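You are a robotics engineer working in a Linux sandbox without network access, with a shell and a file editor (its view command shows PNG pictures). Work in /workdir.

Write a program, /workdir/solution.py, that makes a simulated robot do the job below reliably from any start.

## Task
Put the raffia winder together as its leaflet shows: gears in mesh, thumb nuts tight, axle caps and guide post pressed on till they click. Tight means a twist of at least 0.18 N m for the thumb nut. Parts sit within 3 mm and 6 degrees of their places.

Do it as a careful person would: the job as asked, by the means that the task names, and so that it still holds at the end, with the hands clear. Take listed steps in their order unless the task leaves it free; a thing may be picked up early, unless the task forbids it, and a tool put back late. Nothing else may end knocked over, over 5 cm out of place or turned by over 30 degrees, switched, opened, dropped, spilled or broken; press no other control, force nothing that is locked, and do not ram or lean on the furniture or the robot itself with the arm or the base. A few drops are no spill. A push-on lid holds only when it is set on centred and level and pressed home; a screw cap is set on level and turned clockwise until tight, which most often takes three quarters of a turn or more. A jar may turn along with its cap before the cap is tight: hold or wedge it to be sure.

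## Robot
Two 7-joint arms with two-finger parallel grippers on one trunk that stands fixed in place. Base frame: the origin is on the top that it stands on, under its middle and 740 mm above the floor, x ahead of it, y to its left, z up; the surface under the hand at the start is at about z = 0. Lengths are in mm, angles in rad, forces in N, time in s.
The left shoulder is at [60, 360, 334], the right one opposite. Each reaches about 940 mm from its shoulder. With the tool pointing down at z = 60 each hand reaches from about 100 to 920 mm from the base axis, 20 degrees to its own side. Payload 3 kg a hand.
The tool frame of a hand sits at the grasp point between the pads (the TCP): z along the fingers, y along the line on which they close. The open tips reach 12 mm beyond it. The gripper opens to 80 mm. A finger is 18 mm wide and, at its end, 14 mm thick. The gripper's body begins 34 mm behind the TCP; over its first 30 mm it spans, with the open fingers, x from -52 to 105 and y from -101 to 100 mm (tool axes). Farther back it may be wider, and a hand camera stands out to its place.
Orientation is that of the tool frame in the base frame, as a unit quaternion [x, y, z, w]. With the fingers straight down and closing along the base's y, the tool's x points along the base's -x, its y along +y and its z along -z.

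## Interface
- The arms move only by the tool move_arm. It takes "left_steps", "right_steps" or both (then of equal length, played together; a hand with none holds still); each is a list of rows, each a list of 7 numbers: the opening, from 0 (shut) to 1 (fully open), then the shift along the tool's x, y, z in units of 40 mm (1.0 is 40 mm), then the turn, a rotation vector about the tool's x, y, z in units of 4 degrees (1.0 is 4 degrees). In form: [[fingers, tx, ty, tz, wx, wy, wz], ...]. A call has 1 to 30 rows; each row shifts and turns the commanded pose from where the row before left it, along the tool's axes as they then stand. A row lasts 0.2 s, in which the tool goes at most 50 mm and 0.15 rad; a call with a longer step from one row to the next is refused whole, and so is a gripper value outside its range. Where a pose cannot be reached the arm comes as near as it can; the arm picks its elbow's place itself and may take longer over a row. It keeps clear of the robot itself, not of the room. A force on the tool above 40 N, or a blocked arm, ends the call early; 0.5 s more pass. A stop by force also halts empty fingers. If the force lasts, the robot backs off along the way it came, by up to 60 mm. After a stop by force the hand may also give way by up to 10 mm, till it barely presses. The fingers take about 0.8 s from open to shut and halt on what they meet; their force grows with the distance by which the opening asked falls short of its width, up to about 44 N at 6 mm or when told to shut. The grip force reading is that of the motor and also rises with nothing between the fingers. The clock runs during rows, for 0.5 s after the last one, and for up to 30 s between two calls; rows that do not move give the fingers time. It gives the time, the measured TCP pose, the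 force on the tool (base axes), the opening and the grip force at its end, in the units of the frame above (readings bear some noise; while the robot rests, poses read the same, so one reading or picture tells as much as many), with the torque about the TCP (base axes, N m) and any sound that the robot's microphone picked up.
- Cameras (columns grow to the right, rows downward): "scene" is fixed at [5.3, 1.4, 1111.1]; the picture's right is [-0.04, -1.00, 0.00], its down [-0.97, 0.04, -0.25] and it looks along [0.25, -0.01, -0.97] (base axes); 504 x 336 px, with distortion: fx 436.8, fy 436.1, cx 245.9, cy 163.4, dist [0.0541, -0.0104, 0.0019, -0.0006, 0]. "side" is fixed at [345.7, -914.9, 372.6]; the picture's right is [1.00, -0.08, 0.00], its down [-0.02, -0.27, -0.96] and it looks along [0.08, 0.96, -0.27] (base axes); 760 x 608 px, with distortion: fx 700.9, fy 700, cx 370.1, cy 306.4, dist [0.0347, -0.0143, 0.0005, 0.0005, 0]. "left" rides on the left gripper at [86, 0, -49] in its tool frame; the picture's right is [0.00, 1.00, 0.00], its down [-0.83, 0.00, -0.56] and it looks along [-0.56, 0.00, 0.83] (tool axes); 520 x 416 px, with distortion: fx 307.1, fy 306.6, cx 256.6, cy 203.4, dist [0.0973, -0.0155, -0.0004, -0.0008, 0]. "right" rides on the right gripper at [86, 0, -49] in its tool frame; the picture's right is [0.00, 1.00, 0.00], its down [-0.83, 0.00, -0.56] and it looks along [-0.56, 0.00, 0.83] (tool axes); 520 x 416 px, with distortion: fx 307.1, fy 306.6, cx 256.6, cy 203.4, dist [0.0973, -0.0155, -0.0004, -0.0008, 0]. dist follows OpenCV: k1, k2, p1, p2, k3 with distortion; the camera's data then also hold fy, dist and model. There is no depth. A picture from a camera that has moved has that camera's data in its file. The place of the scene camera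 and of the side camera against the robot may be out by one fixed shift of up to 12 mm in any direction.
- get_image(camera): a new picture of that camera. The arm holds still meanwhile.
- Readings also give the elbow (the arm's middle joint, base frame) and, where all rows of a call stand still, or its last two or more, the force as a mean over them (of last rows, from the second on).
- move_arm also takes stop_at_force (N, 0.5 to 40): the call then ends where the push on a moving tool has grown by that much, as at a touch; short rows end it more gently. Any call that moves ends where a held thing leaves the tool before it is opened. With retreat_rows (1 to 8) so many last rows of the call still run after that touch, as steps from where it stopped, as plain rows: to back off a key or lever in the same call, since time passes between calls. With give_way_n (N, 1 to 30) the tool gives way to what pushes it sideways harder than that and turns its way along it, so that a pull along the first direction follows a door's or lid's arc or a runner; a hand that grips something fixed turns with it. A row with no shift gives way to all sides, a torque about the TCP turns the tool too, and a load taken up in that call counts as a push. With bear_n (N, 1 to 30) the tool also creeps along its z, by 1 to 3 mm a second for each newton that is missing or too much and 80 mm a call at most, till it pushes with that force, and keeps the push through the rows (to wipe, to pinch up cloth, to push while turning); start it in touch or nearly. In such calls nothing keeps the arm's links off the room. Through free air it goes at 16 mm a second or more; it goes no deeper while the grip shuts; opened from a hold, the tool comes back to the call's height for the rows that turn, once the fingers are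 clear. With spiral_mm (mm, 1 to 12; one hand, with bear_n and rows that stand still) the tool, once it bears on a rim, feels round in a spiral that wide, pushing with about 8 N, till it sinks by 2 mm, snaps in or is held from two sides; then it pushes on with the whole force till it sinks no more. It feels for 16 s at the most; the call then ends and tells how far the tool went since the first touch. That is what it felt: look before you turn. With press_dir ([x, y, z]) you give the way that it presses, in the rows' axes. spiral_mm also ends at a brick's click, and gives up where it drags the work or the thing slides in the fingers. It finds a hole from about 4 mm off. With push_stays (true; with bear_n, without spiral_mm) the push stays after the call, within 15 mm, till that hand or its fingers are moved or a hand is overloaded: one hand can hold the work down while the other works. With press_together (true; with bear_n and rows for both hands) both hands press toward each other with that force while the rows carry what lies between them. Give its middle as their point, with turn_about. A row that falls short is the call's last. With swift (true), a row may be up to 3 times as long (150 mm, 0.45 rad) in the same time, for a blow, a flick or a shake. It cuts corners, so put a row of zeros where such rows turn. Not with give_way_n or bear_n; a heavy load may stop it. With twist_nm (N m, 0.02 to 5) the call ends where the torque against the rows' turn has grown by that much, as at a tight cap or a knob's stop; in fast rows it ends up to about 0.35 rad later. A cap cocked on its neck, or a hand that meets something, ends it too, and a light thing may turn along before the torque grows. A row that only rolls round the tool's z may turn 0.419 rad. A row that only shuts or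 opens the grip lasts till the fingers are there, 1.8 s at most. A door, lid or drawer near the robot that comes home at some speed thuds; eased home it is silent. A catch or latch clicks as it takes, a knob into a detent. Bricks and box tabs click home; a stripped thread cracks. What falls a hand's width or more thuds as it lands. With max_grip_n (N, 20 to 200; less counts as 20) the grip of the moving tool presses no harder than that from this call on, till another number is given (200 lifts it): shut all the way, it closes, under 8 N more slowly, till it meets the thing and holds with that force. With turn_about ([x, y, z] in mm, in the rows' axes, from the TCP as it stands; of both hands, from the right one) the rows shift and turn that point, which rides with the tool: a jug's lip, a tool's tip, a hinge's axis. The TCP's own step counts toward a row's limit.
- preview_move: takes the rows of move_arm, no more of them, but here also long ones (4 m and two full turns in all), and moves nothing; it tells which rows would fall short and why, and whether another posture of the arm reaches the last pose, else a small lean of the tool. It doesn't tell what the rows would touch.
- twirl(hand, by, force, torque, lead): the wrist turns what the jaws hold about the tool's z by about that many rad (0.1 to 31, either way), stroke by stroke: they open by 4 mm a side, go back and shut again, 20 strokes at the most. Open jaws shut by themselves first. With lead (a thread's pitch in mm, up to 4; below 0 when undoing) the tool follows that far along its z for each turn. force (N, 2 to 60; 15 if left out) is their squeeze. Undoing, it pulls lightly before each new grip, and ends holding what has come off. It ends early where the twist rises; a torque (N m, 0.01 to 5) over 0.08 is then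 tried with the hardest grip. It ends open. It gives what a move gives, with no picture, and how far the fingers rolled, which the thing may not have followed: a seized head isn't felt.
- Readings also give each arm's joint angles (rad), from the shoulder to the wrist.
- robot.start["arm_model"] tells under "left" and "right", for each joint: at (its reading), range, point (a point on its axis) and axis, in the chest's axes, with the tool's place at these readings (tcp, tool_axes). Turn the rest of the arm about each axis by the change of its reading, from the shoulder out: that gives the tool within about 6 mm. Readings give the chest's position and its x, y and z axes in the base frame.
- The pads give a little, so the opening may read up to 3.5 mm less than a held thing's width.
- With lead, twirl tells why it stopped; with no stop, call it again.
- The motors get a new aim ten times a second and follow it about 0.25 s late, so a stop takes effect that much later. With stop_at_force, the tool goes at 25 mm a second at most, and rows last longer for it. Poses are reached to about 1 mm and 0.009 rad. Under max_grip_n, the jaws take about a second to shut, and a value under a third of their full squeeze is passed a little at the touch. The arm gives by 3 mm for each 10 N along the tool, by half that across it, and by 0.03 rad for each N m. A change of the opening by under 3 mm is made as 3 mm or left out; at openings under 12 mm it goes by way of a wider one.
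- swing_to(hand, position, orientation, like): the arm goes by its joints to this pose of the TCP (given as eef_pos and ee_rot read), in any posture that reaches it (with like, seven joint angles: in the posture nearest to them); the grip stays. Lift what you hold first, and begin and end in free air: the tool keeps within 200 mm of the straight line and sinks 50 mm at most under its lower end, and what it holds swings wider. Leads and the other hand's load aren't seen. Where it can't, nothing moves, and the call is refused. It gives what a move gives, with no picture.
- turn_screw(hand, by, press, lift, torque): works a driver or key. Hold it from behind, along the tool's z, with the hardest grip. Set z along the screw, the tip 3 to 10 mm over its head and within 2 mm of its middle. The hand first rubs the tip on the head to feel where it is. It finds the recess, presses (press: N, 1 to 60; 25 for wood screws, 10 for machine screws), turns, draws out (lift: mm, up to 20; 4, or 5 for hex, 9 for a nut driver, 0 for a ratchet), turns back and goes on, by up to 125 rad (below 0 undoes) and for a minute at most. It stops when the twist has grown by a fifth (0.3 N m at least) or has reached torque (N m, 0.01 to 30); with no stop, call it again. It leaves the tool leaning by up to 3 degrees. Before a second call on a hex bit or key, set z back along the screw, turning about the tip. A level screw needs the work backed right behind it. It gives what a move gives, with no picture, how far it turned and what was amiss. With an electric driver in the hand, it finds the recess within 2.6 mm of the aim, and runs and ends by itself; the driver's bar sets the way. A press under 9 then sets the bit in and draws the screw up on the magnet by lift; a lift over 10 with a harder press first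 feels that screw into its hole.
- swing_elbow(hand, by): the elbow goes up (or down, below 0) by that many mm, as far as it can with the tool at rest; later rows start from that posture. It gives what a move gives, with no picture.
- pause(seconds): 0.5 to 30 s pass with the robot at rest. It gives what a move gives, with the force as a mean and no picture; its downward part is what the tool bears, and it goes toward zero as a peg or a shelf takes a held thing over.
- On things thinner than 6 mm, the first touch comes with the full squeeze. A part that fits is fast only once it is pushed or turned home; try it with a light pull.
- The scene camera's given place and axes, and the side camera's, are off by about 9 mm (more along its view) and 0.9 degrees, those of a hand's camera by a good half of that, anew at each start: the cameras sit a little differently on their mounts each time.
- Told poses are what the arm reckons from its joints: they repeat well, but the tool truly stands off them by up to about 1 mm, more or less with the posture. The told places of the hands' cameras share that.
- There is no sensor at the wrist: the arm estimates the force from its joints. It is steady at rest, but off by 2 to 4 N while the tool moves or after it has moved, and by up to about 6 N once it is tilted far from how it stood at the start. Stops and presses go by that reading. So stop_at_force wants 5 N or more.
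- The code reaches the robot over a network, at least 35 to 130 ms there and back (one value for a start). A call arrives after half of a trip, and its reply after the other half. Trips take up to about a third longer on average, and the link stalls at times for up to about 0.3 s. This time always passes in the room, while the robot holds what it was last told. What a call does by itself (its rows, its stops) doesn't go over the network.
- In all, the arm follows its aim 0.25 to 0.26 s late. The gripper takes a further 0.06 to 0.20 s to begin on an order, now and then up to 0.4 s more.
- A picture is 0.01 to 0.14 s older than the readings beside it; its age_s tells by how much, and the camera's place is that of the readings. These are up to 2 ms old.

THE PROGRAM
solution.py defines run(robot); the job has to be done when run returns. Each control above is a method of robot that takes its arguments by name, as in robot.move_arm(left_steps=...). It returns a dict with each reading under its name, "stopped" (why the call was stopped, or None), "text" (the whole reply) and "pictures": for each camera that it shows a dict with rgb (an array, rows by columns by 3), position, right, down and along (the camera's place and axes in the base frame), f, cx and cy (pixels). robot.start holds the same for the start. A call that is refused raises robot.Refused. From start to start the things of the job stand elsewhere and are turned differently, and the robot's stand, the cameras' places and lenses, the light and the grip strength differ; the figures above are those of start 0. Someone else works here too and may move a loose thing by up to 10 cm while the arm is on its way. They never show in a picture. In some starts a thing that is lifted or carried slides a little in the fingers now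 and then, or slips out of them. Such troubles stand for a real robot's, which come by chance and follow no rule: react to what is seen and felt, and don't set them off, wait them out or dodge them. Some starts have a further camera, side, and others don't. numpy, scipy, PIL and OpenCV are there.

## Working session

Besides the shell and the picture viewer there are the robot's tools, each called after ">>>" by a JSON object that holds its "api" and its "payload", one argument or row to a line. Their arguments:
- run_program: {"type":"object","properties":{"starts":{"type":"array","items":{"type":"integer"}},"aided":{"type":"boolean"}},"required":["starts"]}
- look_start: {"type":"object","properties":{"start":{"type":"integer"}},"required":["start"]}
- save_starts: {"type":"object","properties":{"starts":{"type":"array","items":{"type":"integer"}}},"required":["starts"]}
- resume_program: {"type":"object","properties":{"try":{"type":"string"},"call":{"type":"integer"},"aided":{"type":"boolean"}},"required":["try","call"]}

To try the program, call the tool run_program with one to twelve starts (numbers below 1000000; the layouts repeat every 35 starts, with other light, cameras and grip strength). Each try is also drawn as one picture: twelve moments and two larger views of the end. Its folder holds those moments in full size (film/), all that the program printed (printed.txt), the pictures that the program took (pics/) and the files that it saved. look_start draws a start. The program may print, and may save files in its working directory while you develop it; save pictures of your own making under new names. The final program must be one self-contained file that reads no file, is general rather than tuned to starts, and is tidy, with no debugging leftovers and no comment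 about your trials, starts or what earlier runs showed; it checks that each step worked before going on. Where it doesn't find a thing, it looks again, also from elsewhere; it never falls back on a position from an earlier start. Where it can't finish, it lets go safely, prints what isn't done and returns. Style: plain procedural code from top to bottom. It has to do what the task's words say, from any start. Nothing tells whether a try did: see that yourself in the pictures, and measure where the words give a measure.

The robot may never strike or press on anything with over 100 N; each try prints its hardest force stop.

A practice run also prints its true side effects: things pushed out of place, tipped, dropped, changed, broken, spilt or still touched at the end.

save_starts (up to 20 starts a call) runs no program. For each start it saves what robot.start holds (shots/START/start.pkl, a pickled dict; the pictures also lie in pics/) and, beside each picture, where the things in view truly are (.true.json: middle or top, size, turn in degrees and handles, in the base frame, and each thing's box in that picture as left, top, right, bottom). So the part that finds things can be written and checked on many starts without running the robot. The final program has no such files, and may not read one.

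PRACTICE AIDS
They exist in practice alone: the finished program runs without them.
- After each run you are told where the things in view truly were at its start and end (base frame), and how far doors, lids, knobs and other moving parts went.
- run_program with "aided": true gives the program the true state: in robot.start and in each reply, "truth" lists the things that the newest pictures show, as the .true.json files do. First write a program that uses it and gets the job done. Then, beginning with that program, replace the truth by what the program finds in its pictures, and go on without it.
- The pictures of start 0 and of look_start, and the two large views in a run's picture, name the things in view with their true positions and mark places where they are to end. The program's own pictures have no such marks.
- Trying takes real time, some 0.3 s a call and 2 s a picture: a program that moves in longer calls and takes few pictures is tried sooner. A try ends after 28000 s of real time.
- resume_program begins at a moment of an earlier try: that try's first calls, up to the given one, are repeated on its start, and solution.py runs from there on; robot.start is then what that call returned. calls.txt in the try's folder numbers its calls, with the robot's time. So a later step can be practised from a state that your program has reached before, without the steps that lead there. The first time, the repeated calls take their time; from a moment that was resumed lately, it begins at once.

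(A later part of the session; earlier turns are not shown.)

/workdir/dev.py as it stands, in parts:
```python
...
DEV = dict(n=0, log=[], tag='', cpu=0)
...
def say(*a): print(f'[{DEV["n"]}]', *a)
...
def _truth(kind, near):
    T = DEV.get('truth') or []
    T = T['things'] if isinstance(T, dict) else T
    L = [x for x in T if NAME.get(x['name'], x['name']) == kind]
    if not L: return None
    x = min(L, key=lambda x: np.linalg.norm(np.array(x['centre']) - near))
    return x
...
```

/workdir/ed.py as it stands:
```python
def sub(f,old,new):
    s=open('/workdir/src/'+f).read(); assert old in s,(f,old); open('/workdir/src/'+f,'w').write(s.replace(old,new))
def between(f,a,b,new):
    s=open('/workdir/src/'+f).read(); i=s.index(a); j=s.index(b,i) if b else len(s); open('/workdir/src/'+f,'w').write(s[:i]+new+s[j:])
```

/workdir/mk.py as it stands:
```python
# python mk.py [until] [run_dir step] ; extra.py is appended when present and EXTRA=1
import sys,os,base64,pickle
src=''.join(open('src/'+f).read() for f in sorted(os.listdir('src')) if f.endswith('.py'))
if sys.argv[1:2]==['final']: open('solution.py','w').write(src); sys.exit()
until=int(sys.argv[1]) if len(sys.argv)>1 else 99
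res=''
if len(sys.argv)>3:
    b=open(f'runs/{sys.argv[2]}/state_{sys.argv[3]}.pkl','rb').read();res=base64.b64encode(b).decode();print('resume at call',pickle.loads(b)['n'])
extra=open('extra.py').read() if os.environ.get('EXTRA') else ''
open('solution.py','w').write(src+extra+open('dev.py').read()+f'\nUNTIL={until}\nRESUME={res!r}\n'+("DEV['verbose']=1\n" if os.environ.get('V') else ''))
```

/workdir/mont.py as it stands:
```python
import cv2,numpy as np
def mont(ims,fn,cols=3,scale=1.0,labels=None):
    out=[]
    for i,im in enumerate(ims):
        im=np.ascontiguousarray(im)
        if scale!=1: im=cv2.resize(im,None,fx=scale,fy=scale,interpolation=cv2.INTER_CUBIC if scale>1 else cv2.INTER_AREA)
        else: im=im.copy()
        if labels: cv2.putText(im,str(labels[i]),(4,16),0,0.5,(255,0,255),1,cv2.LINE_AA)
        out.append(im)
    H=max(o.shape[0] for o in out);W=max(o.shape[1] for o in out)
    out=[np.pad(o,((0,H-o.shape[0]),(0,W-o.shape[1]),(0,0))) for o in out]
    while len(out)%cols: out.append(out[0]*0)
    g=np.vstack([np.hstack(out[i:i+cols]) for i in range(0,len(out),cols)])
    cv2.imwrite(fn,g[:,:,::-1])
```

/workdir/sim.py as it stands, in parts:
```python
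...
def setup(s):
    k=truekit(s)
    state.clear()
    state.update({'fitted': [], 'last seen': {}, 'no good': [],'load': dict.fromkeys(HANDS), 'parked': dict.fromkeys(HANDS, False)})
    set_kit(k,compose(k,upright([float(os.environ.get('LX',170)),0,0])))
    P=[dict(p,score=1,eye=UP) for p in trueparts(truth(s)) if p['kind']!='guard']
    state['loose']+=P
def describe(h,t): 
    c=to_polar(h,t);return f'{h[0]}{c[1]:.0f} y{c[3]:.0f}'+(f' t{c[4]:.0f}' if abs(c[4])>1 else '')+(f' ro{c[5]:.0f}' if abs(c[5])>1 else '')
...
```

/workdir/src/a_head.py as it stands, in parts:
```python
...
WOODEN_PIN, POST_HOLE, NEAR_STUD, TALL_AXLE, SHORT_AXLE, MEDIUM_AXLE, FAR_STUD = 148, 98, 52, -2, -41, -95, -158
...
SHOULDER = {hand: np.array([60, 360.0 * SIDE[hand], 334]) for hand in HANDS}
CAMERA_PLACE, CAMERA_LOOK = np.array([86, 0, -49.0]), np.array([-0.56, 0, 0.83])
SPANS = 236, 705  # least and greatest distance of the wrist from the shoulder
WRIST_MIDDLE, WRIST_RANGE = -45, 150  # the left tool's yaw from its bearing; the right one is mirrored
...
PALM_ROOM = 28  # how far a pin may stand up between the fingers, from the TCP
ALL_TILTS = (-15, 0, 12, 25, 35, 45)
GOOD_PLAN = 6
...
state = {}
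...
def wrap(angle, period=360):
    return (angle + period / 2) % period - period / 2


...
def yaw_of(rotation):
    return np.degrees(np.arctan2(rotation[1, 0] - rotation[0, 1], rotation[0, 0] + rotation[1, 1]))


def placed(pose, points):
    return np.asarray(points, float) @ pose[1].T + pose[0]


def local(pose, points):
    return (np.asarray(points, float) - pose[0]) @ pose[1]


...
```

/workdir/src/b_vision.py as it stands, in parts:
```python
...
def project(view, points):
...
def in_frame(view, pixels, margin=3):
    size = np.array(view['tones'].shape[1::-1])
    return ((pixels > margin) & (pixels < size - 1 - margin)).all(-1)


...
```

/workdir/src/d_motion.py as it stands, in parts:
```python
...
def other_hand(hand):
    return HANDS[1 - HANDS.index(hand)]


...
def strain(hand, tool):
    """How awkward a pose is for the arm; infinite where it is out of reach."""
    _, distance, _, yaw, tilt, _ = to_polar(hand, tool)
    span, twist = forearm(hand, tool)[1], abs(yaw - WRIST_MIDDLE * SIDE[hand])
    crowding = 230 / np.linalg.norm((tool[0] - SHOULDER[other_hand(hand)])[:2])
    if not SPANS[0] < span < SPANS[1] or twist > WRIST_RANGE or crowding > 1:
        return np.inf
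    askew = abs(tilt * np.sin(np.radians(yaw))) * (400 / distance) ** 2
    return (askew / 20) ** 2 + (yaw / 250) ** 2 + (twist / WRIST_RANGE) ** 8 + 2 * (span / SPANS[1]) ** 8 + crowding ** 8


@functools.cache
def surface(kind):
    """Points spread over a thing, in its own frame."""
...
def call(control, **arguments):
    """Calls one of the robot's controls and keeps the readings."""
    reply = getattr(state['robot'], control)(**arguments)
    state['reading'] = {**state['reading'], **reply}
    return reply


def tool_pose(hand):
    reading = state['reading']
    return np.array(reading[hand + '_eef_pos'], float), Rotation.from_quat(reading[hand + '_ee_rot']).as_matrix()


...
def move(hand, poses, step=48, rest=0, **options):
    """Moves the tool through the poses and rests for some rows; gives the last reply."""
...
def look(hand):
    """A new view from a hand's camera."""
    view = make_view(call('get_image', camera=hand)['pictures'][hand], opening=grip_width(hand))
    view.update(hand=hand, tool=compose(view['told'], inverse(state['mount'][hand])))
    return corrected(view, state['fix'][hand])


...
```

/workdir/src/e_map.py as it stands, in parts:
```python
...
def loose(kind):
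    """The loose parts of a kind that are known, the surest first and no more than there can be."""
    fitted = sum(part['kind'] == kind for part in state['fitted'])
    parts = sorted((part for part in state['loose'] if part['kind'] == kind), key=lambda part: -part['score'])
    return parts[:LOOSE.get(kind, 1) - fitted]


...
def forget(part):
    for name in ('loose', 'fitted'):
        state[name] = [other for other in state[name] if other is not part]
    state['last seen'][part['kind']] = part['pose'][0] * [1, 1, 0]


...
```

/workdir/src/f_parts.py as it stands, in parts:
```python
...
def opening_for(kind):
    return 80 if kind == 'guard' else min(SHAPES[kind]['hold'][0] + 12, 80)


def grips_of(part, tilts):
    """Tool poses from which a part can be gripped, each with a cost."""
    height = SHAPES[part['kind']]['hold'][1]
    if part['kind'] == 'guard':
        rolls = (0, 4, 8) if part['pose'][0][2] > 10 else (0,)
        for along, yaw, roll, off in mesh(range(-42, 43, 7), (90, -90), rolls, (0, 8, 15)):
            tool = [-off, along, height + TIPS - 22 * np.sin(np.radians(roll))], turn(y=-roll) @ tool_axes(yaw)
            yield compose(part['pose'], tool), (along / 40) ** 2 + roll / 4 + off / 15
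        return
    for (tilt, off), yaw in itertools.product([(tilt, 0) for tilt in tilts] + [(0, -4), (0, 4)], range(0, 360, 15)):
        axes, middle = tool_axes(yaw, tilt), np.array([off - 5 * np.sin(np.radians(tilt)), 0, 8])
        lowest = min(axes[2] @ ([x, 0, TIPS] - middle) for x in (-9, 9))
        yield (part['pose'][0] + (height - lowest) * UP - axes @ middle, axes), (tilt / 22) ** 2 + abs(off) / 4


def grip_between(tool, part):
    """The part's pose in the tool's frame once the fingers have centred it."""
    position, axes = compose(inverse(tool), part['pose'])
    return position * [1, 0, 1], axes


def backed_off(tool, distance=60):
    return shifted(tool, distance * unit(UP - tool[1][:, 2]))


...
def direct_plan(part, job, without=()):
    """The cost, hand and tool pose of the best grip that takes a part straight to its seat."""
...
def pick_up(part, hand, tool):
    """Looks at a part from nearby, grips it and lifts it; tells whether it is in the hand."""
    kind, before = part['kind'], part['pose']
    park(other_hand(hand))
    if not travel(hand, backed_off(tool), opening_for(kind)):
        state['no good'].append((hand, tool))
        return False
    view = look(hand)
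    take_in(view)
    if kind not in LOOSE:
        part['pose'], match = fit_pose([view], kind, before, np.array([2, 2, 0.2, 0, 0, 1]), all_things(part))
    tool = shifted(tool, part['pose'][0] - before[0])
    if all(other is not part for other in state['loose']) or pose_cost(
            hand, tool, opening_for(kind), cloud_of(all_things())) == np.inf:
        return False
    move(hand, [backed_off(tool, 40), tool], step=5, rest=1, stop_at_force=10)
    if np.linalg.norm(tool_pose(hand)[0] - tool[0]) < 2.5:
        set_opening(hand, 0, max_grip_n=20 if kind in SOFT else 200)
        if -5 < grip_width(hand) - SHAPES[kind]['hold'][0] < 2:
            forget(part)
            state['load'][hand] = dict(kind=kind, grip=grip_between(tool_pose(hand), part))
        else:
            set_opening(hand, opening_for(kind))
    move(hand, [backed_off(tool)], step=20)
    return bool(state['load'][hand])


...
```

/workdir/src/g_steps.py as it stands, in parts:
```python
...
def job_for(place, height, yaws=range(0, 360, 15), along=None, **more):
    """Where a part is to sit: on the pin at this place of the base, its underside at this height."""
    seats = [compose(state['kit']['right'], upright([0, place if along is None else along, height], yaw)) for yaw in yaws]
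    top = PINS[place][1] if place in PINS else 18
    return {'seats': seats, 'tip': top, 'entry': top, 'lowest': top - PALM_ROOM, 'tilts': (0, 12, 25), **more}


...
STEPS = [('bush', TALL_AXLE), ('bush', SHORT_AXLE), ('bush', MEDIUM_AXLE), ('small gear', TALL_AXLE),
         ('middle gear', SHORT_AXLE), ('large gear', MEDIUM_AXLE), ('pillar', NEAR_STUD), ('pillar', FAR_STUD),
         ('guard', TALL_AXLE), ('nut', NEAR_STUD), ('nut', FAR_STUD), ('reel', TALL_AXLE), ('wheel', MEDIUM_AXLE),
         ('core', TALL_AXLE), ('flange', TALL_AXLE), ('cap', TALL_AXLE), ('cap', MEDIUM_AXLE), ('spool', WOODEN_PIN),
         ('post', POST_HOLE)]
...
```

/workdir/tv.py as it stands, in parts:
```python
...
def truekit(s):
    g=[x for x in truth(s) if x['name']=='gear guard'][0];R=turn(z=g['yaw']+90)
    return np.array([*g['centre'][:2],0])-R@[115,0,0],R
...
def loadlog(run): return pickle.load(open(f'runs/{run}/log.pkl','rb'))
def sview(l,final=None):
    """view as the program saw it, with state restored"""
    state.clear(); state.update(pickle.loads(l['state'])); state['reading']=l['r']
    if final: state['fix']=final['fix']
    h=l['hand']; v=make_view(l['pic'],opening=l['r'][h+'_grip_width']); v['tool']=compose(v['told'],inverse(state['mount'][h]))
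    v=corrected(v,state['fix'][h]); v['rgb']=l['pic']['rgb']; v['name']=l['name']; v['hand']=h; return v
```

```bash
cd /workdir; export OMP_NUM_THREADS=1 OPENBLAS_NUM_THREADS=1; cat > q.py <<'E'
from ed import *
sub('a_head.py','SPANS = 236, 705','SPANS = 215, 705')
sub('a_head.py','ALL_TILTS = (-15, 0, 12, 25, 35, 45)','ALL_TILTS = (-15, 0, 12, 25, 35, 45, 53)')
between('d_motion.py',"    crowding = 230","@functools.cache","""    crowding = 230 / np.linalg.norm((tool[0] - SHOULDER[other_hand(hand)])[:2])
    hunch = 224 / np.linalg.norm((placed(tool, [0, 0, -125]) - SHOULDER[hand])[:2])
    limits = np.array([twist / WRIST_RANGE, crowding, span / SPANS[1], SPANS[0] / span, hunch])
    askew = abs(tilt * np.sin(np.radians(yaw))) * (400 / distance) ** 2
    cost = (askew / 20) ** 2 + (yaw / 250) ** 2 + limits ** [8, 8, 8, 16, 40] @ [1, 1, 2, 3, 4]
    return cost if limits.max() < 1 else np.inf


""")
sub('f_parts.py',"[(tilt, 0) for tilt in tilts] + [(0, -4), (0, 4)]","[(tilt, 0) for tilt in tilts] + [(0, -4), (0, 4), (tilts[-1], 4)]")
sub('f_parts.py',"""    move(hand, [backed_off(tool, 40), tool], step=5, rest=1, stop_at_force=10)
    if np.linalg.norm(tool_pose(hand)[0] - tool[0]) < 2.5:""","""    touched = move(hand, [backed_off(tool, 40), tool], step=5, rest=1, stop_at_force=10)['stopped']
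    if np.linalg.norm(tool_pose(hand)[0] - tool[0]) < (2.5 if touched else 5):""")
E
python q.py; (python sim.py q 0 2 5 7 8 10 11 12 > v/s1.txt &  python sim.py q 13 14 15 20 23 24 25 30 > v/s2.txt; wait); cat v/s1.txt v/s2.txt
```

```text
0 34s small gear via[small gear r173 y-1 t35 > r318 y-3 t35 d198] | pillar via[pillar l166 y2 t45 > l338 y7 t45 d178] | pillar via[pillar l135 y-4 t53 > l358 y7 t53 d283] | core via[core l145 y5 t45 > l379 y-2 t45 d241] | spool via[spool l143 y-1 t53 > l349 y6 t53 d221]
2 35s bush via[bush l146 y1 t45 > l283 y-1 t45 d207] | bush 7.8 l522 y-124 -> l592 y-3 H 170 | nut via[nut r256 y6 t12 > r369 y-1 t12 d121]
5 22s nut via[nut l553 y-134 t-15 > l464 y24 t-15 d183] | nut via[nut r216 y-5 t25 > r318 y-17 t25 d111]
7 64s bush via[pillar l462 y1 > l349 y-27 d251] via[bush r460 y83 t-15 > r499 y-5 t-15 d188] | middle gear via[middle gear l220 y8 t25 > l288 y10 t25 d104] | large gear via[large gear r191 y44 t35 > r410 y6 t35 d253 NOROUTE] | nut via[nut r165 y2 t35 > r434 y3 t35 d282] | nut via[nut l433 y-73 t35 > l548 y-157 t35 d320 NOROUTE]
8 39s bush via[bush r224 y1 t25 > r271 y6 t25 d48] | bush via[guard l614 y-45 ro4 > l437 y27 ro4 d397] | middle gear via[middle gear r177 y1 t35 > r258 y-7 t35 d89] | pillar via[pillar l196 y-4 t35 > l370 y1 t35 d175] | nut via[nut r293 y11 t12 > r336 y-6 t12 d56] | reel via[reel l183 y2 t35 > l360 y-4 t35 d316]
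10 31s large gear via[large gear r138 y2 t53 > r309 y-1 t53 d172] | nut via[nut l803 y12 t-15 > l475 y-9 t-15 d329] | reel via[reel l156 y-2 t45 > l308 y-2 t45 d152]
11 16s large gear via[large gear r164 y6 t35 > r258 y-1 t35 d95]
12 36s pillar via[pillar l618 y99 t35 > l433 y-5 t35 d540 NOROUTE] | nut via[nut l724 y-20 > l420 y39 d307] | nut via[nut r257 y0 t12 > r341 y2 t12 d105] | core via[core l158 y-3 t45 > l379 y-0 t45 d241]
13 28s large gear via[large gear r138 y5 t53 > r317 y7 t53 d225] | pillar via[pillar l517 y-106 t35 > l407 y-0 t35 d340] | nut via[nut r291 y7 t12 > r355 y4 t12 d72]
14 24s bush via[bush r222 y2 t25 > r381 y-4 t25 d173] | large gear via[large gear r137 y-19 t53 > r386 y0 t53 d251]
15 31s small gear via[small gear r184 y-1 t35 > r367 y4 t35 d255] | pillar via[pillar r213 y7 t25 > r333 y0 t25 d120] | nut via[nut r259 y7 t12 > r389 y-7 t12 d133] | wheel via[wheel r145 y2 t45 > r334 y3 t45 d268]
20 26s small gear via[small gear r190 y-6 t35 > r269 y-1 t35 d83] | nut via[nut l507 y40 t25 > l388 y1 t25 d251] | reel via[reel l140 y0 t53 > l383 y5 t53 d265]
23 45s bush via[bush l557 y-143 > l344 y-26 d234] | bush FAIL the bush cannot be gripped [114. 144.]  | middle gear via[middle gear r149 y-4 t45 > r286 y-1 t45 d235] | nut via[nut r203 y6 t25 > r366 y-1 t25 d214] | wheel via[wheel r138 y6 t45 > r324 y2 t45 d219] | spool via[spool l161 y-3 t45 > l326 y4 t45 d169]
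24 32s bush via[core l248 y10 t25 > l318 y-1 t25 d103] via[bush l150 y5 t45 > l383 y5 t45 d276] | large gear via[large gear r224 y-70 t35 > r352 y-4 t35 d156] | reel via[reel l180 y-7 t35 > l280 y-3 t35 d133]
25 17s large gear via[large gear r152 y3 t45 > r334 y-6 t45 d185] | nut via[nut r182 y-2 t35 > r270 y-22 t35 d108]
30 17s nut via[nut r145 y-5 t45 > r300 y2 t45 d168]
```

```bash
cd /workdir; export OMP_NUM_THREADS=1 OPENBLAS_NUM_THREADS=1; cat > extra.py <<'E'

def screw(hand, seat):
    DEV['verbose']=1
    def rows(o,deg,n): return {hand+'_steps':[[o,0,0,0,0,0,deg/n/4]]*n}
    look(hand)
    call('move_arm',**rows(0,0,3),bear_n=8)
    o=opening_for('nut')/80
    r=call('move_arm',**rows(0,40,5),bear_n=6,twist_nm=0.25)
    for i in range(14):
        look(hand); say('nut',_truth('nut',seat[0]))
        if r['stopped']: break
        call('move_arm',**{hand+'_steps':[[o,0,0,0,0,0,0]]+[[o,0,0,0,0,0,-5]]*4+[[o,0,0,0,0,0,0]]+[[0,0,0,0,0,0,0]]})
        r=call('move_arm',**rows(0,80,10),bear_n=6,twist_nm=0.25)
    call('pause',seconds=0.5)
    raise KeyboardInterrupt
_job_of=job_of
def job_of(kind,place):
    j=_job_of(kind,place)
    if kind=='nut': j['finish']=screw
    return j
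E
EXTRA=1 V=1 python mk.py 10 016_start0 7
```

```text
resume at call 256
```

>>> {"api": "resume_program", "payload": {
  "try": "016_start0",
  "call": 256,
  "aided": true
}}

```text
start 0: the program ran to its end; ended at 580 s after 82 calls; force stops 0; side effects: wn nut1 is still touched; picture: runs/019_start0/film.png
truly, at the start (base frame, mm): brass bush middle [229.0, -190.0, 5.0], turned 81.0 degrees; brass bush middle [347.0, 362.0, 5.0], turned 159.0 degrees; brass bush middle [308.0, -293.0, 5.0], turned -148.0 degrees; large gear middle [498.0, -368.0, 20.0], turned -146.0 degrees; small gear middle [231.0, -357.0, 20.0], turned -77.0 degrees; middle gear middle [374.0, -377.0, 9.0], turned 19.0 degrees; pillar middle [137.0, 217.0, 14.0], turned -54.0 degrees; pillar middle [178.0, 302.0, 14.0], turned -158.0 degrees; gear guard middle [500.0, 65.0, 15.0], turned -90.0 degrees; hand wheel middle [252.0, -92.0, 20.0], turned 174.0 degrees; reel middle [488.0, 344.0, 27.0], turned 20.0 degrees; card core middle [85.0, 220.0, 24.0], turned -173.0 degrees; top flange middle [216.0, 163.0, 9.0], turned -141.0 degrees; small raffia spool middle [179.0, 431.0, 25.0], turned -76.0 degrees; thumb nut middle [244.0, 78.0, 7.0], turned -33.0 degrees; thumb nut middle [393.0, -236.0, 7.0], turned 96.0 degrees
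truly, at the end (base frame, mm): large gear middle [385.0, -30.0, 48.0], turned -90.0 degrees; small gear middle [385.0, 63.0, 48.0], turned 14.0 degrees; middle gear middle [385.0, 24.0, 37.0], turned -88.0 degrees; pillar middle [385.0, -93.0, 32.0], turned 113.0 degrees; gear guard middle [384.0, 13.0, 55.0], turned -90.0 degrees; hand wheel middle [252.0, -92.0, 20.0], turned 174.0 degrees; reel middle [488.0, 344.0, 27.0], turned 20.0 degrees; card core middle [85.0, 220.0, 24.0], turned -173.0 degrees; top flange middle [216.0, 163.0, 9.0], turned -141.0 degrees; small raffia spool middle [179.0, 431.0, 25.0], turned -76.0 degrees; thumb nut middle [244.0, 78.0, 7.0], turned -33.0 degrees; thumb nut middle [385.0, 117.0, 65.0], turned 93.0 degrees; axle cap middle [437.0, -234.0, 10.0], turned 137.0 degrees; axle cap middle [658.0, -209.0, 10.0], turned 1.0 degrees; guide post middle [485.0, 255.0, 51.0], turned -90.0 degrees; leaflet middle [651.0, 76.0, 133.0], turned -91.0 degrees
  0.1] tilt 0 yawerr -0.1
[311]   move_ r [384.  -31.3 164.3] F [-0.4 -0.9 -1.8] Mz 0.19 w 43.4 |  | 
[312] grip 0.18 moved [-0. -0.  0.] [-0.   0.   0.2] err [-0.  -2.1 -0.7] tilt 0 yawerr -0.1
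[312] over r462 y45 t0 ro-4 seat [384.9  11.5  47. ] shift [-0. -0.  0.]
[313]   move_ r [384.  -30.7  84.4] F [-0.8 -1.  -1.8] Mz 0.03 w 43.4 |  | 
[314]   move_ r [383.9 -30.9  65.8] F [ 1.5 -1.5 -2.6] Mz 0.24 w 43.4 |  | 
[314] lowered to 53.5 off [ 0.  -0.3]
[315]   move_ r [383.9 -30.9  65.6] F [ 0.7 -1.2 -1.1] Mz 0.24 w 76.3 |  | 
[316]   move_ r [383.8 -30.2 168.2] F [ 1.4 -0.6 -1.8] Mz 0.0 w 76.3 |  | 
[317] confirm True [-0.6  0.1  5.8] yaw 0.1 -0.2 score 0 err [ 0.3 -1.4  0.3] tilt 0 yawerr 0.1
[317] ===== 9 nut t 549.0
[319]   move_ r [ 394.7 -235.6   76.7] F [ 0.1 -0.7  0.6] Mz 0.34 w 37.2 |  | 
[321]   move_ r [ 391.7 -235.7   17.4] F [ 1.  -1.4 -1.2] Mz 0.26 w 37.2 |  | 
[322]   move_ r [ 391.7 -235.7   17.2] F [ 1.2 -1.4 -1.2] Mz 0.26 w 24.7 |  | 
[323]   move_ r [ 393.  -236.8   77.2] F [ 0.7 -1.9 -0.7] Mz -0.02 w 24.7 |  | 
[323] pick nut [ 392.4 -236.5   -0.2] r357 y-6 t0 ro0 score 0.73 True w 24.7 err [-0.6 -0.5 -0.4] tilt 0
[325]   move_ r [382.2 116.4  92.3] F [-0.5 -1.8 -0.8] Mz 0.2 w 24.7 |  | 
[326] grip 0.18 moved [-0.1 -0.  -0.1] [-0.  0.  0.] err [ 0.3 -0.2 -0.5] tilt 0
[326] over r575 y19 t-0 ro0 seat [385.1 116.5  60. ] shift [0.1 0.  0. ]
[327]   move_ r [385.4 116.2  84.6] F [-0.9 -1.1 -1.2] Mz 0.13 w 24.7 |  | 
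[328]   move_ r [385.5 116.1  84.7] F [-1.2 -1.  -1.2] Mz 0.13 w 24.7 |  | 
[329]   move_ r [384.6 115.2  83.5] F [-2.1 -1.5 -2. ] Mz 0.08 w 24.7 |  | 
[330]   move_ r [384.8 116.   76.2] F [-1.  -2.2 -1.3] Mz 0.14 w 24.7 |  | 
[330] lowered to 58.9 off [-0.1  0.1]
[332]   move_ r [385.2 115.8  74.6] F [-1.  -6.1  8.7] Mz 0.13 w 24.5 |  | 
[333]   move_ r [384.9 116.1  74.5] F [-1.8 -4.3  6.3] Mz 0.32 w 24.5 |  | 
[334] nut {'name': 'thumb nut', 'centre': [385.0, 117.0, 65.0], 'size': [26.0, 26.0, 14.0], 'yaw': 114.0, 'tilt': 0, 'foot_top_z': [58.0, 72.0]}
[335]   move_ r [385.2 116.7  72.7] F [3.6 0.  0.4] Mz -0.09 w 25.0 |  | 
[336]   move_ r [385.2 116.7  72.7] F [ 0.9  0.3 -2. ] Mz 0.04 w 25.0 | row 4 (right hand): the torque grew by the amount asked; the commanded pose is now t | 
[337] nut {'name': 'thumb nut', 'centre': [385.0, 117.0, 65.0], 'size': [26.0, 26.0, 14.0], 'yaw': 93.0, 'tilt': 0, 'foot_top_z': [58.0, 72.0]}
[338]   pause r [385.2 116.7  72.7] F [ 0.3 -0.1 -2.2] Mz 0.04 w 25.0 |  | 
[338] end t 580.1 cpu 16
```

```bash
cd /workdir; head -60 runs/019_start0/printed.txt | cut -c1-260; ls runs/019_start0/pics; cat sh.py
```

```text
[256] ===== 7 pillar t 437.8
[258]   move_ l [204.1 288.6  86.7] F [-0.5  0.2 -1.1] Mz -0.02 w 29.8 |  | 
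[260]   move_ l [181.2 300.5  31.2] F [-0.2 -1.2  0. ] Mz 0.02 w 29.8 |  | 
[261]   move_ l [181.2 300.5  31.2] F [-0.2 -1.4  0.2] Mz 0.0 w 16.7 |  | 
[262]   move_ l [203.7 286.8  85.5] F [-0.9  1.7 -0.5] Mz 0.04 w 16.7 |  | 
[262] pick pillar [177.2 302.5  -0. ] l134 y-4 t53 ro0 score 0.73 True w 16.7 err [-0.8  0.5 -0.1] tilt 0
[264]   move_ l [162.1  16.2  60.2] F [ 0.5 -1.1  1.8] Mz 0.01 w 16.7 |  | 
[265] grip 0.73 moved [-0.2 -0.  -0.2] [0. 0. 0.] err [ 0.8  0.9 -0.4] tilt 0
[266]   move_ l [162.4  16.7  30.9] F [1.3 0.3 7.2] Mz -0.02 w 16.7 |  | 
[267]   move_ l [162.2  16.8  30.9] F [ 1.1 -0.5  1.2] Mz -0.08 w 26.7 |  | 
[268]   move_ l [162.1  16.6  74.4] F [ 0.6  0.2 -0.6] Mz 0.08 w 26.7 |  | 
[268] set down [160.2  20.4  -0. ]
[270]   move_ l [160.6  20.7  89.1] F [-0.4 -1.1  0.4] Mz -0.01 w 29.8 |  | 
[272]   move_ l [160.9  21.4  29.4] F [-0.6  0.4  1.5] Mz 0.07 w 29.8 |  | 
[273]   move_ l [160.9  21.5  29.4] F [-0.7  0.3  1.7] Mz 0.08 w 16.0 |  | 
[274]   move_ l [161.7  21.1  90. ] F [ 1.6 -2.3  0.8] Mz 0.06 w 16.0 |  | 
[274] pick pillar [161.2  21.3   0. ] l354 y44 t0 ro0 score 1 True w 16.0 err [ 1.2  1.3 -0. ] tilt 0
[276]   move_ l [383.9 -93.2 106.1] F [ 0.  -0.7  1.2] Mz 0.21 w 16.0 |  | 
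[277] grip 0.38 moved [-0.1  0.1 -0.1] [ 0.  0. -0.] err [ 0.5  1.5 -0.3] tilt 0
[277] over l557 y-36 t-0 ro-0 seat [385.4 -91.5  18.2] shift [0.6 2.  0.2]
[278]   move_ l [385.5 -90.9  96.3] F [ 1.4 -1.   1.3] Mz 0.07 w 16.0 |  | 
[279]   move_ l [385.9 -91.3  80.9] F [ 1.1 -0.7  2.1] Mz 0.06 w 16.0 | row 9 (left hand): the force on the tool changed by as much as was asked; the comman | 
[280]   move_ l [385.6 -91.2  84.4] F [ 0.5 -4.3 -0.7] Mz 0.14 w 16.0 |  | 
[281]   move_ l [385.4 -91.   81.1] F [ 0.2 -4.5  1.8] Mz 0.1 w 16.0 | row 5 (left hand): the force on the tool changed by as much as was asked; the comman | 
[282]   move_ l [385.2 -91.2  83.4] F [ 0.7 -4.5 -0.7] Mz -0.02 w 16.0 |  | 
[283]   move_ l [385.7 -91.   80.8] F [ 2.4 -1.2  1.1] Mz 0.05 w 16.0 | row 5 (left hand): the force on the tool changed by as much as was asked; the comman | 
[284]   move_ l [384.8 -91.   83.4] F [ 4.9 -3.9 -0.7] Mz 0.03 w 16.0 |  | 
[285]   move_ l [384.8 -91.3  80.9] F [ 2.2 -0.7  2.3] Mz 0.03 w 16.0 | row 5 (left hand): the force on the tool changed by as much as was asked; the comman | 
[286]   move_ l [385.1 -90.9  83.5] F [ 2.4 -4.4 -0.8] Mz 0.02 w 16.0 |  | 
[287]   move_ l [385.2 -91.3  80.7] F [ 1.6 -1.1  1.2] Mz -0.01 w 16.0 | row 5 (left hand): the force on the tool changed by as much as was asked; the comman | 
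[288]   move_ l [384.8 -91.   83.8] F [ 1.8 -3.7 -0.4] Mz -0.03 w 16.0 |  | 
[289]   move_ l [384.9 -90.9  80.9] F [ 0.5 -2.9  1.8] Mz 0.02 w 16.0 | row 5 (left hand): the force on the tool changed by as much as was asked; the comman | 
[290]   move_ l [385.5 -91.1  83.6] F [ 0.2 -4.1  0. ] Mz -0.05 w 16.0 |  | 
[291]   move_ l [385.7 -91.1  80.5] F [ 0.2 -3.2  2.8] Mz 0.01 w 16.0 | row 5 (left hand): the force on the tool changed by as much as was asked; the comman | 
[292]   move_ l [385.4 -91.1  82.9] F [ 1.3 -3.4  0. ] Mz -0.01 w 16.0 |  | 
[293]   move_ l [385.6 -91.1  80.5] F [ 0.5 -0.3  2.8] Mz 0.13 w 16.0 | row 5 (left hand): the force on the tool changed by as much as was asked; the comman | 
[294]   move_ l [384.7 -91.2  83.6] F [ 1.  -3.5  0.6] Mz 0.09 w 16.0 |  | 
[295]   move_ l [385.5 -91.5  46.8] F [-0.5 -6.2  2.3] Mz -0.01 w 16.0 |  | 
[295] lowered to 17.5 off [ 0.3 -0.4]
[296]   move_ l [385.3 -91.5  46.6] F [ 0.2 -0.5  0.2] Mz -0.05 w 25.8 |  | 
[297]   move_ l [386.7 -89.5  91.9] F [ 0.1 -0.2  0.5] Mz -0.07 w 25.8 |  | 
[298] confirm True [ 0.3 -0.  -0.2] yaw -90.0 -90.0 score 0 err [ 0.7  1.5 -0. ] tilt 0
[298] ===== 8 guard t 508.3
[300]   move_ l [320.6 674.5 328. ] F [ 1.1 -2.   0.7] Mz -0.14 w 25.8 |  | 
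[301]   move_ l [290.6 688.8 327.9] F [ 0.9 -0.9  1.4] Mz 0.06 w 25.8 |  | 
[303]   move_ r [490.5  22.7  84.1] F [ 0.  -0.8 -1.4] Mz 0.28 w 80.1 |  | 
[303] ELBOW right [-0.3  0.9  1.1  2.1 -1.2  0.9 -0.1] [342.1, -374.1, 498.9]
[304]   move_ r [490.7  22.5  84.3] F [ 0.  -0.8 -1.3] Mz 0.28 w 80.1 |  | 
[305]   swing r [490.3  22.4  84.2] F [ 0.4 -1.7  0.8] Mz 0.13 w 80.1 |  | right hand out of reach, approached as far as the arm can: row 1
[307]   move_ r [491.6  22.   24.4] F [-0.3 -1.7  0.4] Mz 0.14 w 80.1 |  | 
[308]   move_ r [491.5  22.   24.4] F [-0.5 -1.3  0.2] Mz 0.1 w 43.4 |  | 
[309]   move_ r [490.3  21.8  84.2] F [ 0.5 -0.2 -2.2] Mz 0.06 w 43.4 |  | 
[309] pick guard [500.   64.1  12.6] r577 y48 t0 ro-4 score 1 True w 43.4 err [-0.  -0.9  0.1] tilt 0 yawerr -0.1
[311]   move_ r [384.  -31.3 164.3] F [-0.4 -0.9 -1.8] Mz 0.19 w 43.4 |  | 
[312] grip 0.18 moved [-0. -0.  0.] [-0.   0.   0.2] err [-0.  -2.1 -0.7] tilt 0 yawerr -0.1
[312] over r462 y45 t0 ro-4 seat [384.9  11.5  47. ] shift [-0. -0.  0.]
[313]   move_ r [384.  -30.7  84.4] F [-0.8 -1.  -1.8] Mz 0.03 w 43.4 |  | 
[314]   move_ r [383.9 -30.9  65.8] F [ 1.5 -1.5 -2.6] Mz 0.24 w 43.4 |  | 
[314] lowered to 53.5 off [ 0.  -0.3]
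[315]   move_ r [383.9 -30.9  65.6] F [ 0.7 -1.2 -1.1] Mz 0.24 w 76.3 |  | 
298_left.json
298_left.png
301_left.json
301_left.png
307_left.json
307_left.png
314_left.json
314_left.png
320_left.json
320_left.png
342_left.json
342_left.png
351_right.json
351_right.png
358_right.json
358_right.png
363_right.json
363_right.png
366_right.json
366_right.png
372_right.json
372_right.png
378_right.json
378_right.png
381_right.json
381_right.png
384_right.json
384_right.png
import sys,pickle
from mont import *
L=pickle.load(open(sys.argv[1]+'/log.pkl','rb'))
a=int(sys.argv[2]) if len(sys.argv)>2 else 0;b=int(sys.argv[3]) if len(sys.argv)>3 else 99
L=list(enumerate(L))[a:b]
mont([l['pic']['rgb'][::-1,::-1][:330,80:440] if l['hand'] in('left','right') else l['pic']['rgb'][:330,:360] for i,l in L],'v/a.png',4,1,[f"{i} {l['name']}" for i,l in L])
```

View /workdir/runs/019_start0/film.png

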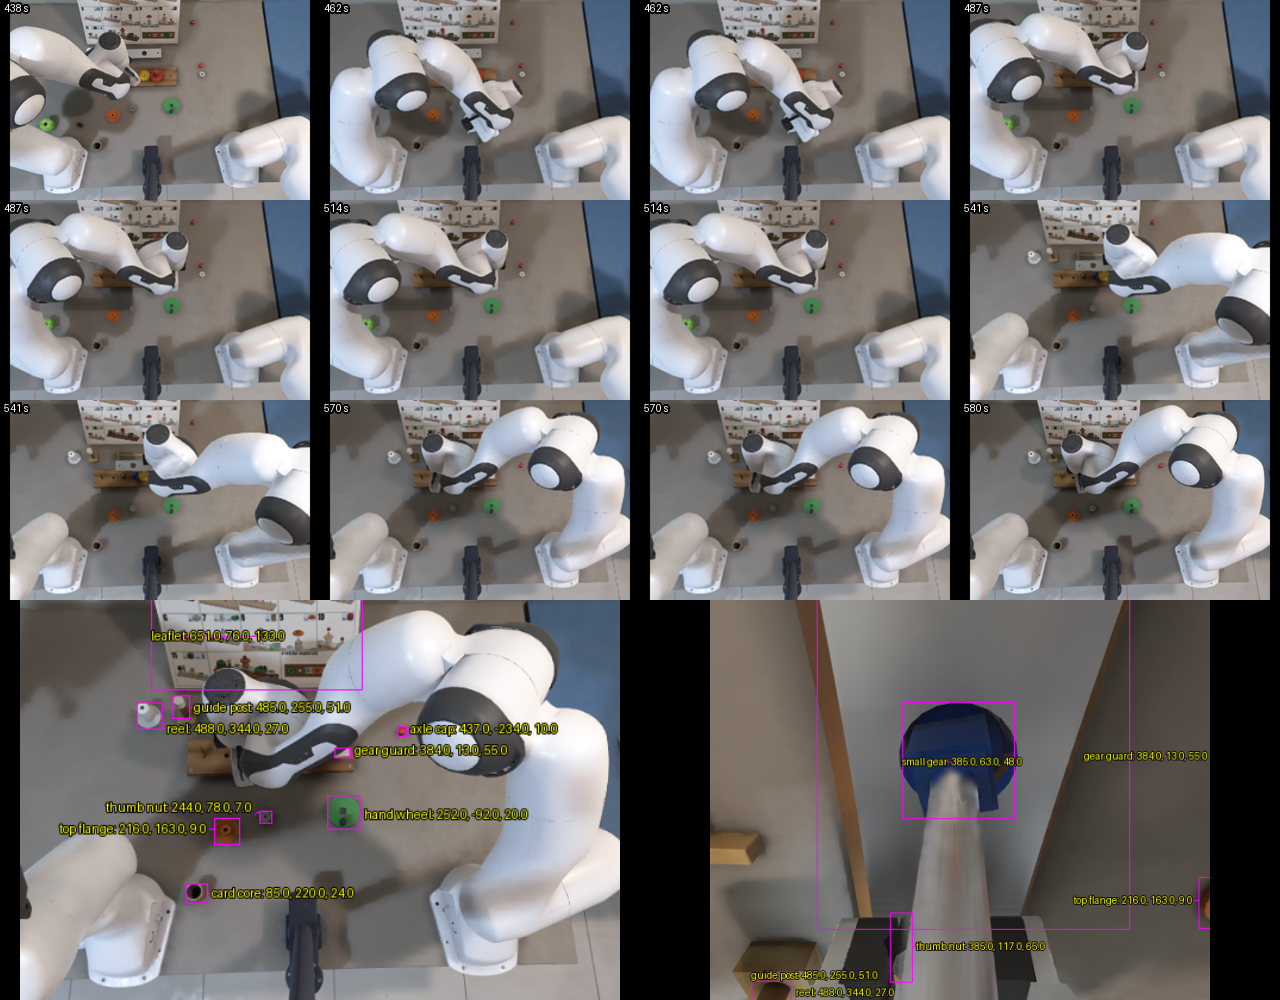

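```bash
cd /workdir; export OMP_NUM_THREADS=1 OPENBLAS_NUM_THREADS=1; python sh.py runs/019_start0 0 16; cat > q.py <<'E'
from tv import *
L=loadlog('019_start0')
ims=[];names=[]
for i,l in enumerate(L):
    v=sview(l);k=state['kit'][l['hand']]
    for Y in (NEAR_STUD,FAR_STUD):
        p=placed(k,[0,Y,45]);u=project(v,p)
        d=np.linalg.norm(v['camera'][0]-p)
        if in_frame(v,u,30) and d<190:
            h=int(307*28/d)
            im=cv2.getRectSubPix(v['rgb'],(2*h,2*h),tuple(map(float,u)));ims.append(cv2.resize(im,(380,380),interpolation=cv2.INTER_CUBIC)[::-1,::-1].copy());names.append(f'{i} {l["name"]} {Y} d{d:.0f}')
mont(ims[:12],'v/b.png',4,1,names[:12])
E
python q.py
```

```text
(no output)
```

View /workdir/v/a.png

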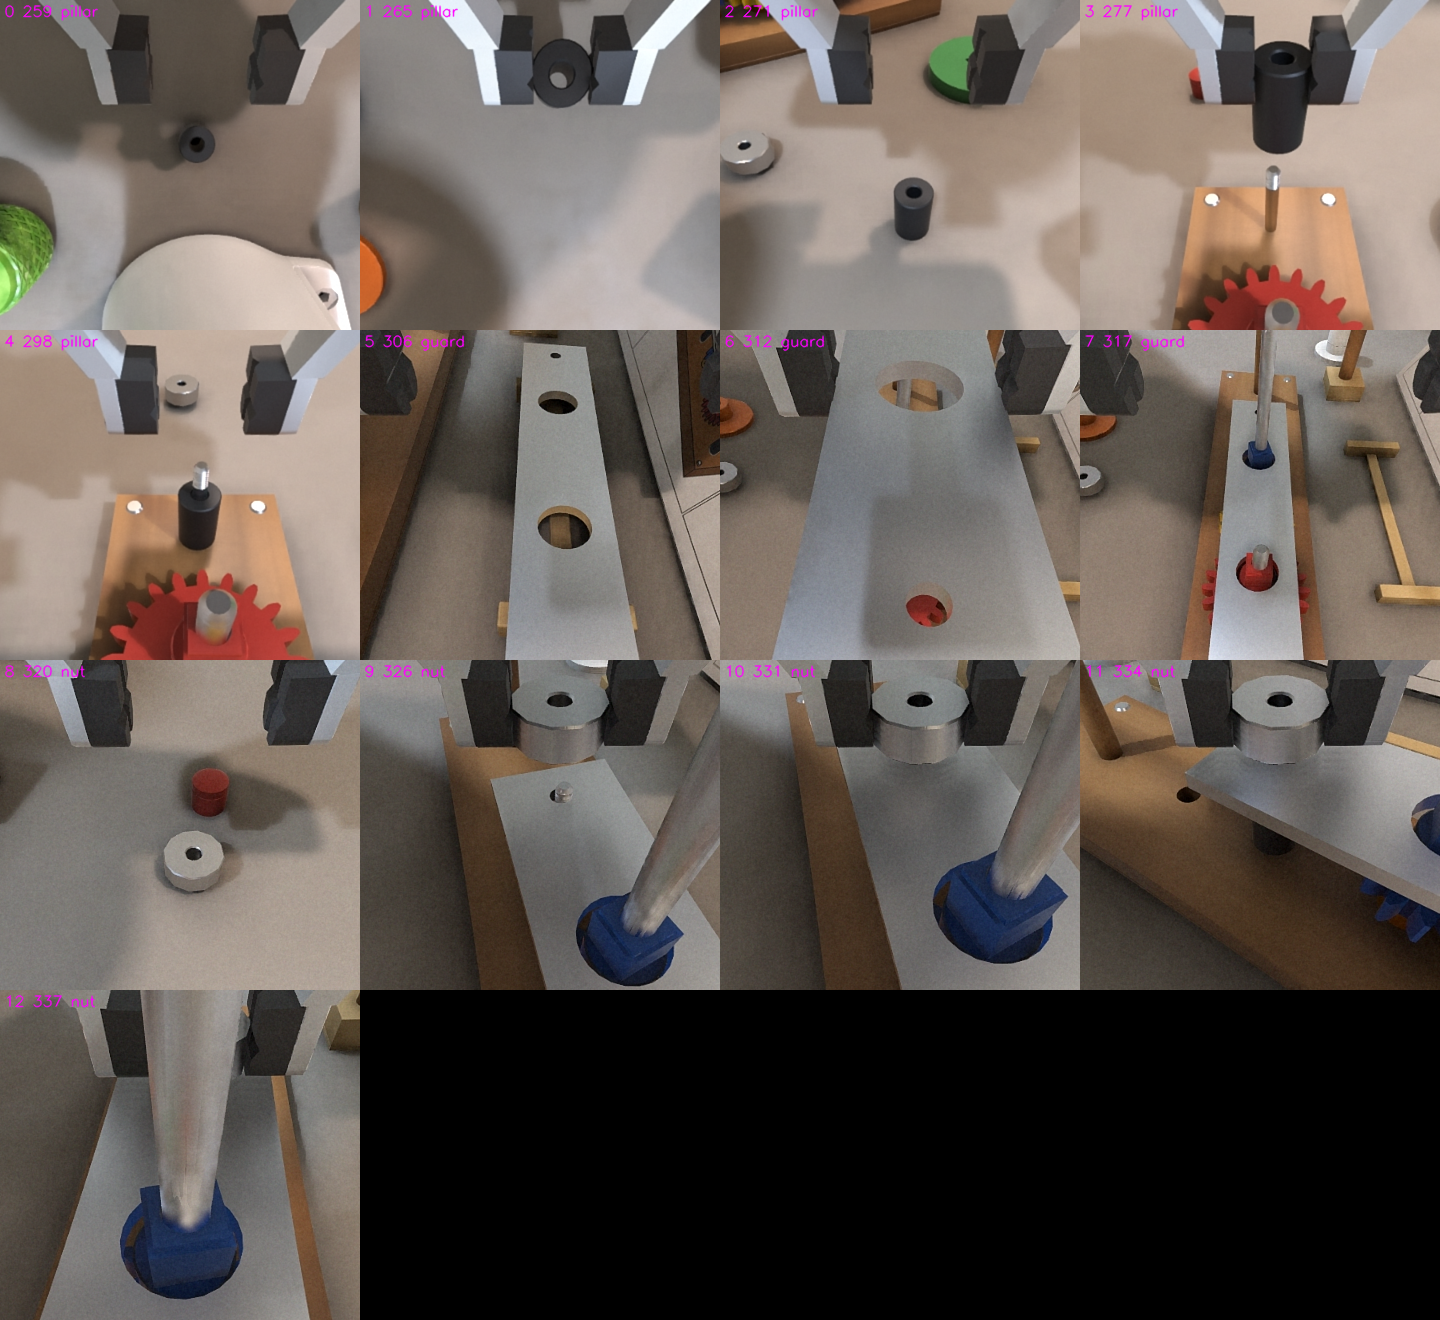

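View /workdir/v/b.png

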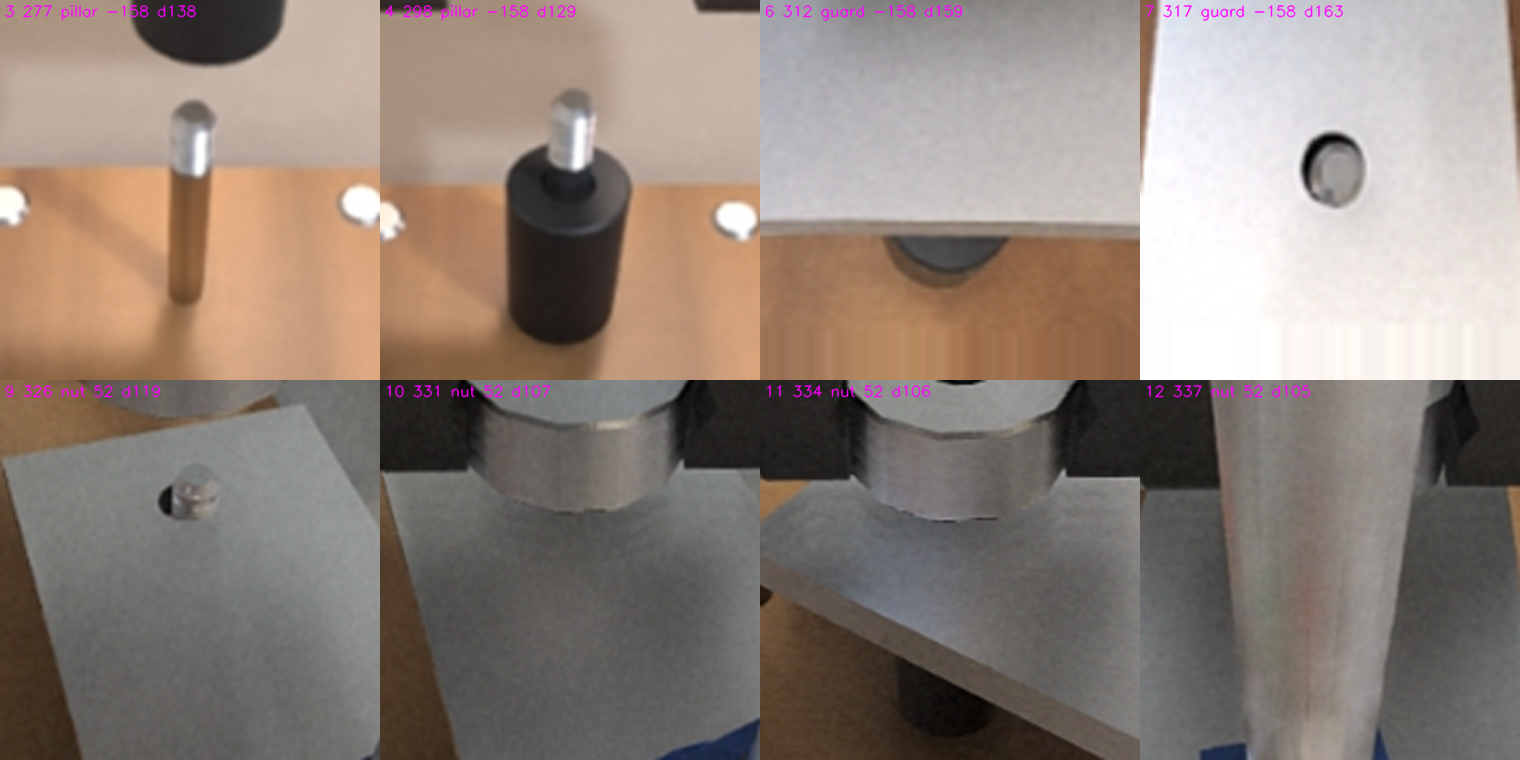

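```bash
cd /workdir; export OMP_NUM_THREADS=1 OPENBLAS_NUM_THREADS=1; cat > q.py <<'E'
from sim import *
for s in range(35):
    setup(s)
    for kind,place in STEPS[:8]:
        part=loose(kind)[0];forget(part)
        state['fitted'].append(dict(kind=kind,pose=job_for(place,28 if 'gear' in kind else 18)['seats'][0]))
    out=f'{s} '
    for lowest in (66,0):
        job=job_for(TALL_AXLE,46,[0],along=-53,lowest=lowest)
        part=loose('guard')[0]
        c,h,t=direct_plan(part,job)
        out+=f' | {c:.1f} '+(describe(h,t)+str(grip_between(t,part)[0].round()) if h else '')
    print(out)
E
LX=154 python q.py
```

```text
0  | inf  | inf 
1  | inf  | inf 
2  | inf  | inf 
3  | inf  | inf 
4  | inf  | inf 
5  | inf  | inf 
6  | inf  | inf 
7  | inf  | inf 
8  | inf  | inf 
9  | inf  | inf 
10  | inf  | inf 
11  | inf  | inf 
12  | inf  | inf 
13  | inf  | inf 
14  | inf  | inf 
15  | inf  | inf 
16  | inf  | inf 
17  | inf  | inf 
18  | inf  | inf 
19  | inf  | inf 
20  | inf  | inf 
21  | inf  | inf 
22  | inf  | inf 
23  | inf  | inf 
24  | inf  | inf 
25  | inf  | inf 
26  | inf  | inf 
27  | inf  | inf 
28  | inf  | inf 
29  | inf  | inf 
30  | inf  | inf 
31  | inf  | inf 
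32  | inf  | inf 
33  | inf  | inf 
34  | inf  | inf 
```

```bash
cd /workdir; export OMP_NUM_THREADS=1 OPENBLAS_NUM_THREADS=1; cat lf.py | head -30; cat > q.py <<'E'
from tv import *
import glob
for s in range(35):
    k=truekit(s);o=set()
    for f in glob.glob(f'shots/{s}/pics/*.true.json'):
        for x in json.load(open(f))['things']:
            if x['name']=='leaflet': o.add((*local(k,x['centre']).round().tolist(),round(wrap(x['yaw']+90-yaw_of(k[1])),1)))
    print(s,o)
E
python q.py; ls shots | wc -l; grep -h survey runs/*/printed.txt | cut -c1-100
```

```text
from vis1 import *; from mont import *
C=pickle.load(open('cams.pkl','rb'))
f='runs/008_start28';L=pickle.load(open(f+'/log.pkl','rb'))
ims=[]
for l in L:
    if l['name']=='leaflet':
        c=C[f][int(l['hand']=='right')];v=corrected(logview(l),c[:6]);K=np.array([385+c[6],65+c[7],0])
        s,u=np.meshgrid(np.arange(320,-20,-1.),np.arange(220,-220,-1.),indexing='ij')
        a=np.radians(28.7);P=np.stack([171.9+s*np.sin(a),29.8+u,5.5+s*np.cos(a)],-1)+K
        im=sample(v['rgb'],project(v,P));ims.append(im)
        g=im.astype(float).mean(2);from scipy.signal import find_peaks
        for name,prof,ax in (('rows',np.median(g[:,30:-30],1),s[:,0]),('cols',np.median(g[80:220],0),u[0]),('cols low',np.median(g[230:300],0),u[0])):
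            print(name,ax[find_peaks(-prof,prominence=12)[0]])
# mast triangulation by overlay
f='runs/008_start18';L=pickle.load(open(f+'/log.pkl','rb'))
M=[corrected(logview(l),C[f][int(l['hand']=='right')][:6]) for l in L if l['name']=='mast']
def tri(a,b):
    A=np.zeros((3,3));B=np.zeros(3)
    for v,(x,y) in zip(M,(a,b)):
        u=np.array([519-x/1.6,415-y/1.6]);f_,fy,cx,cy,*d=v['lens']
        n=cv2.undistortPoints(u.reshape(1,1,2),np.array([[f_,0,cx],[0,fy,cy],[0,0,1]]),np.array(d)).ravel();r=unit(np.r_[n,1]@v['M']);Q=np.eye(3)-np.outer(r,r);A+=Q;B+=Q@v['o']
    return np.linalg.solve(A,B)
o=np.array([832,666])
print('plate front corners',tri((345,930-666),np.array((1283,990))-o),tri((388,985-666),np.array((1323,932))-o),'ring top',tri((596,840-666),np.array((1066,846))-o),'pole foot',tri((482,905-666),np.array((1185,908))-o))
for v,pp in zip(M,(((482,905),(567,670)),((1185-832,908),(1095-832,670)))):
    for x,y in pp:
        u=np.array([519-x/1.6,415-(y-666)/1.6]);f_,fy,cx,cy,*d=v['lens']
        n=cv2.undistortPoints(u.reshape(1,1,2),np.array([[f_,0,cx],[0,fy,cy],[0,0,1]]),np.array(d)).ravel();r=np.r_[n,1]@v['M'];print('pole',v['o']-r*v['o'][1]/r[1])
L=pickle.load(open('runs/007_start0/log.pkl','rb'));print([(i,l['name']) for i,l in enumerate(L)])
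mont(ims,'v/a.png',2)
0 set()
1 set()
2 set()
3 set()
4 set()
5 set()
6 set()
7 set()
8 set()
9 set()
10 set()
11 set()
12 set()
13 set()
14 set()
15 set()
16 set()
17 set()
18 set()
19 set()
20 set()
21 set()
22 set()
23 set()
24 set()
25 set()
26 set()
27 set()
28 set()
29 set()
30 set()
31 set()
32 set()
33 set()
34 set()
35
[116] survey leaflet [array([171.,  14.,   0.])] guard:1.00 post:1.00 wheel:0.80 nut:0.68 cap:0.81 n
```

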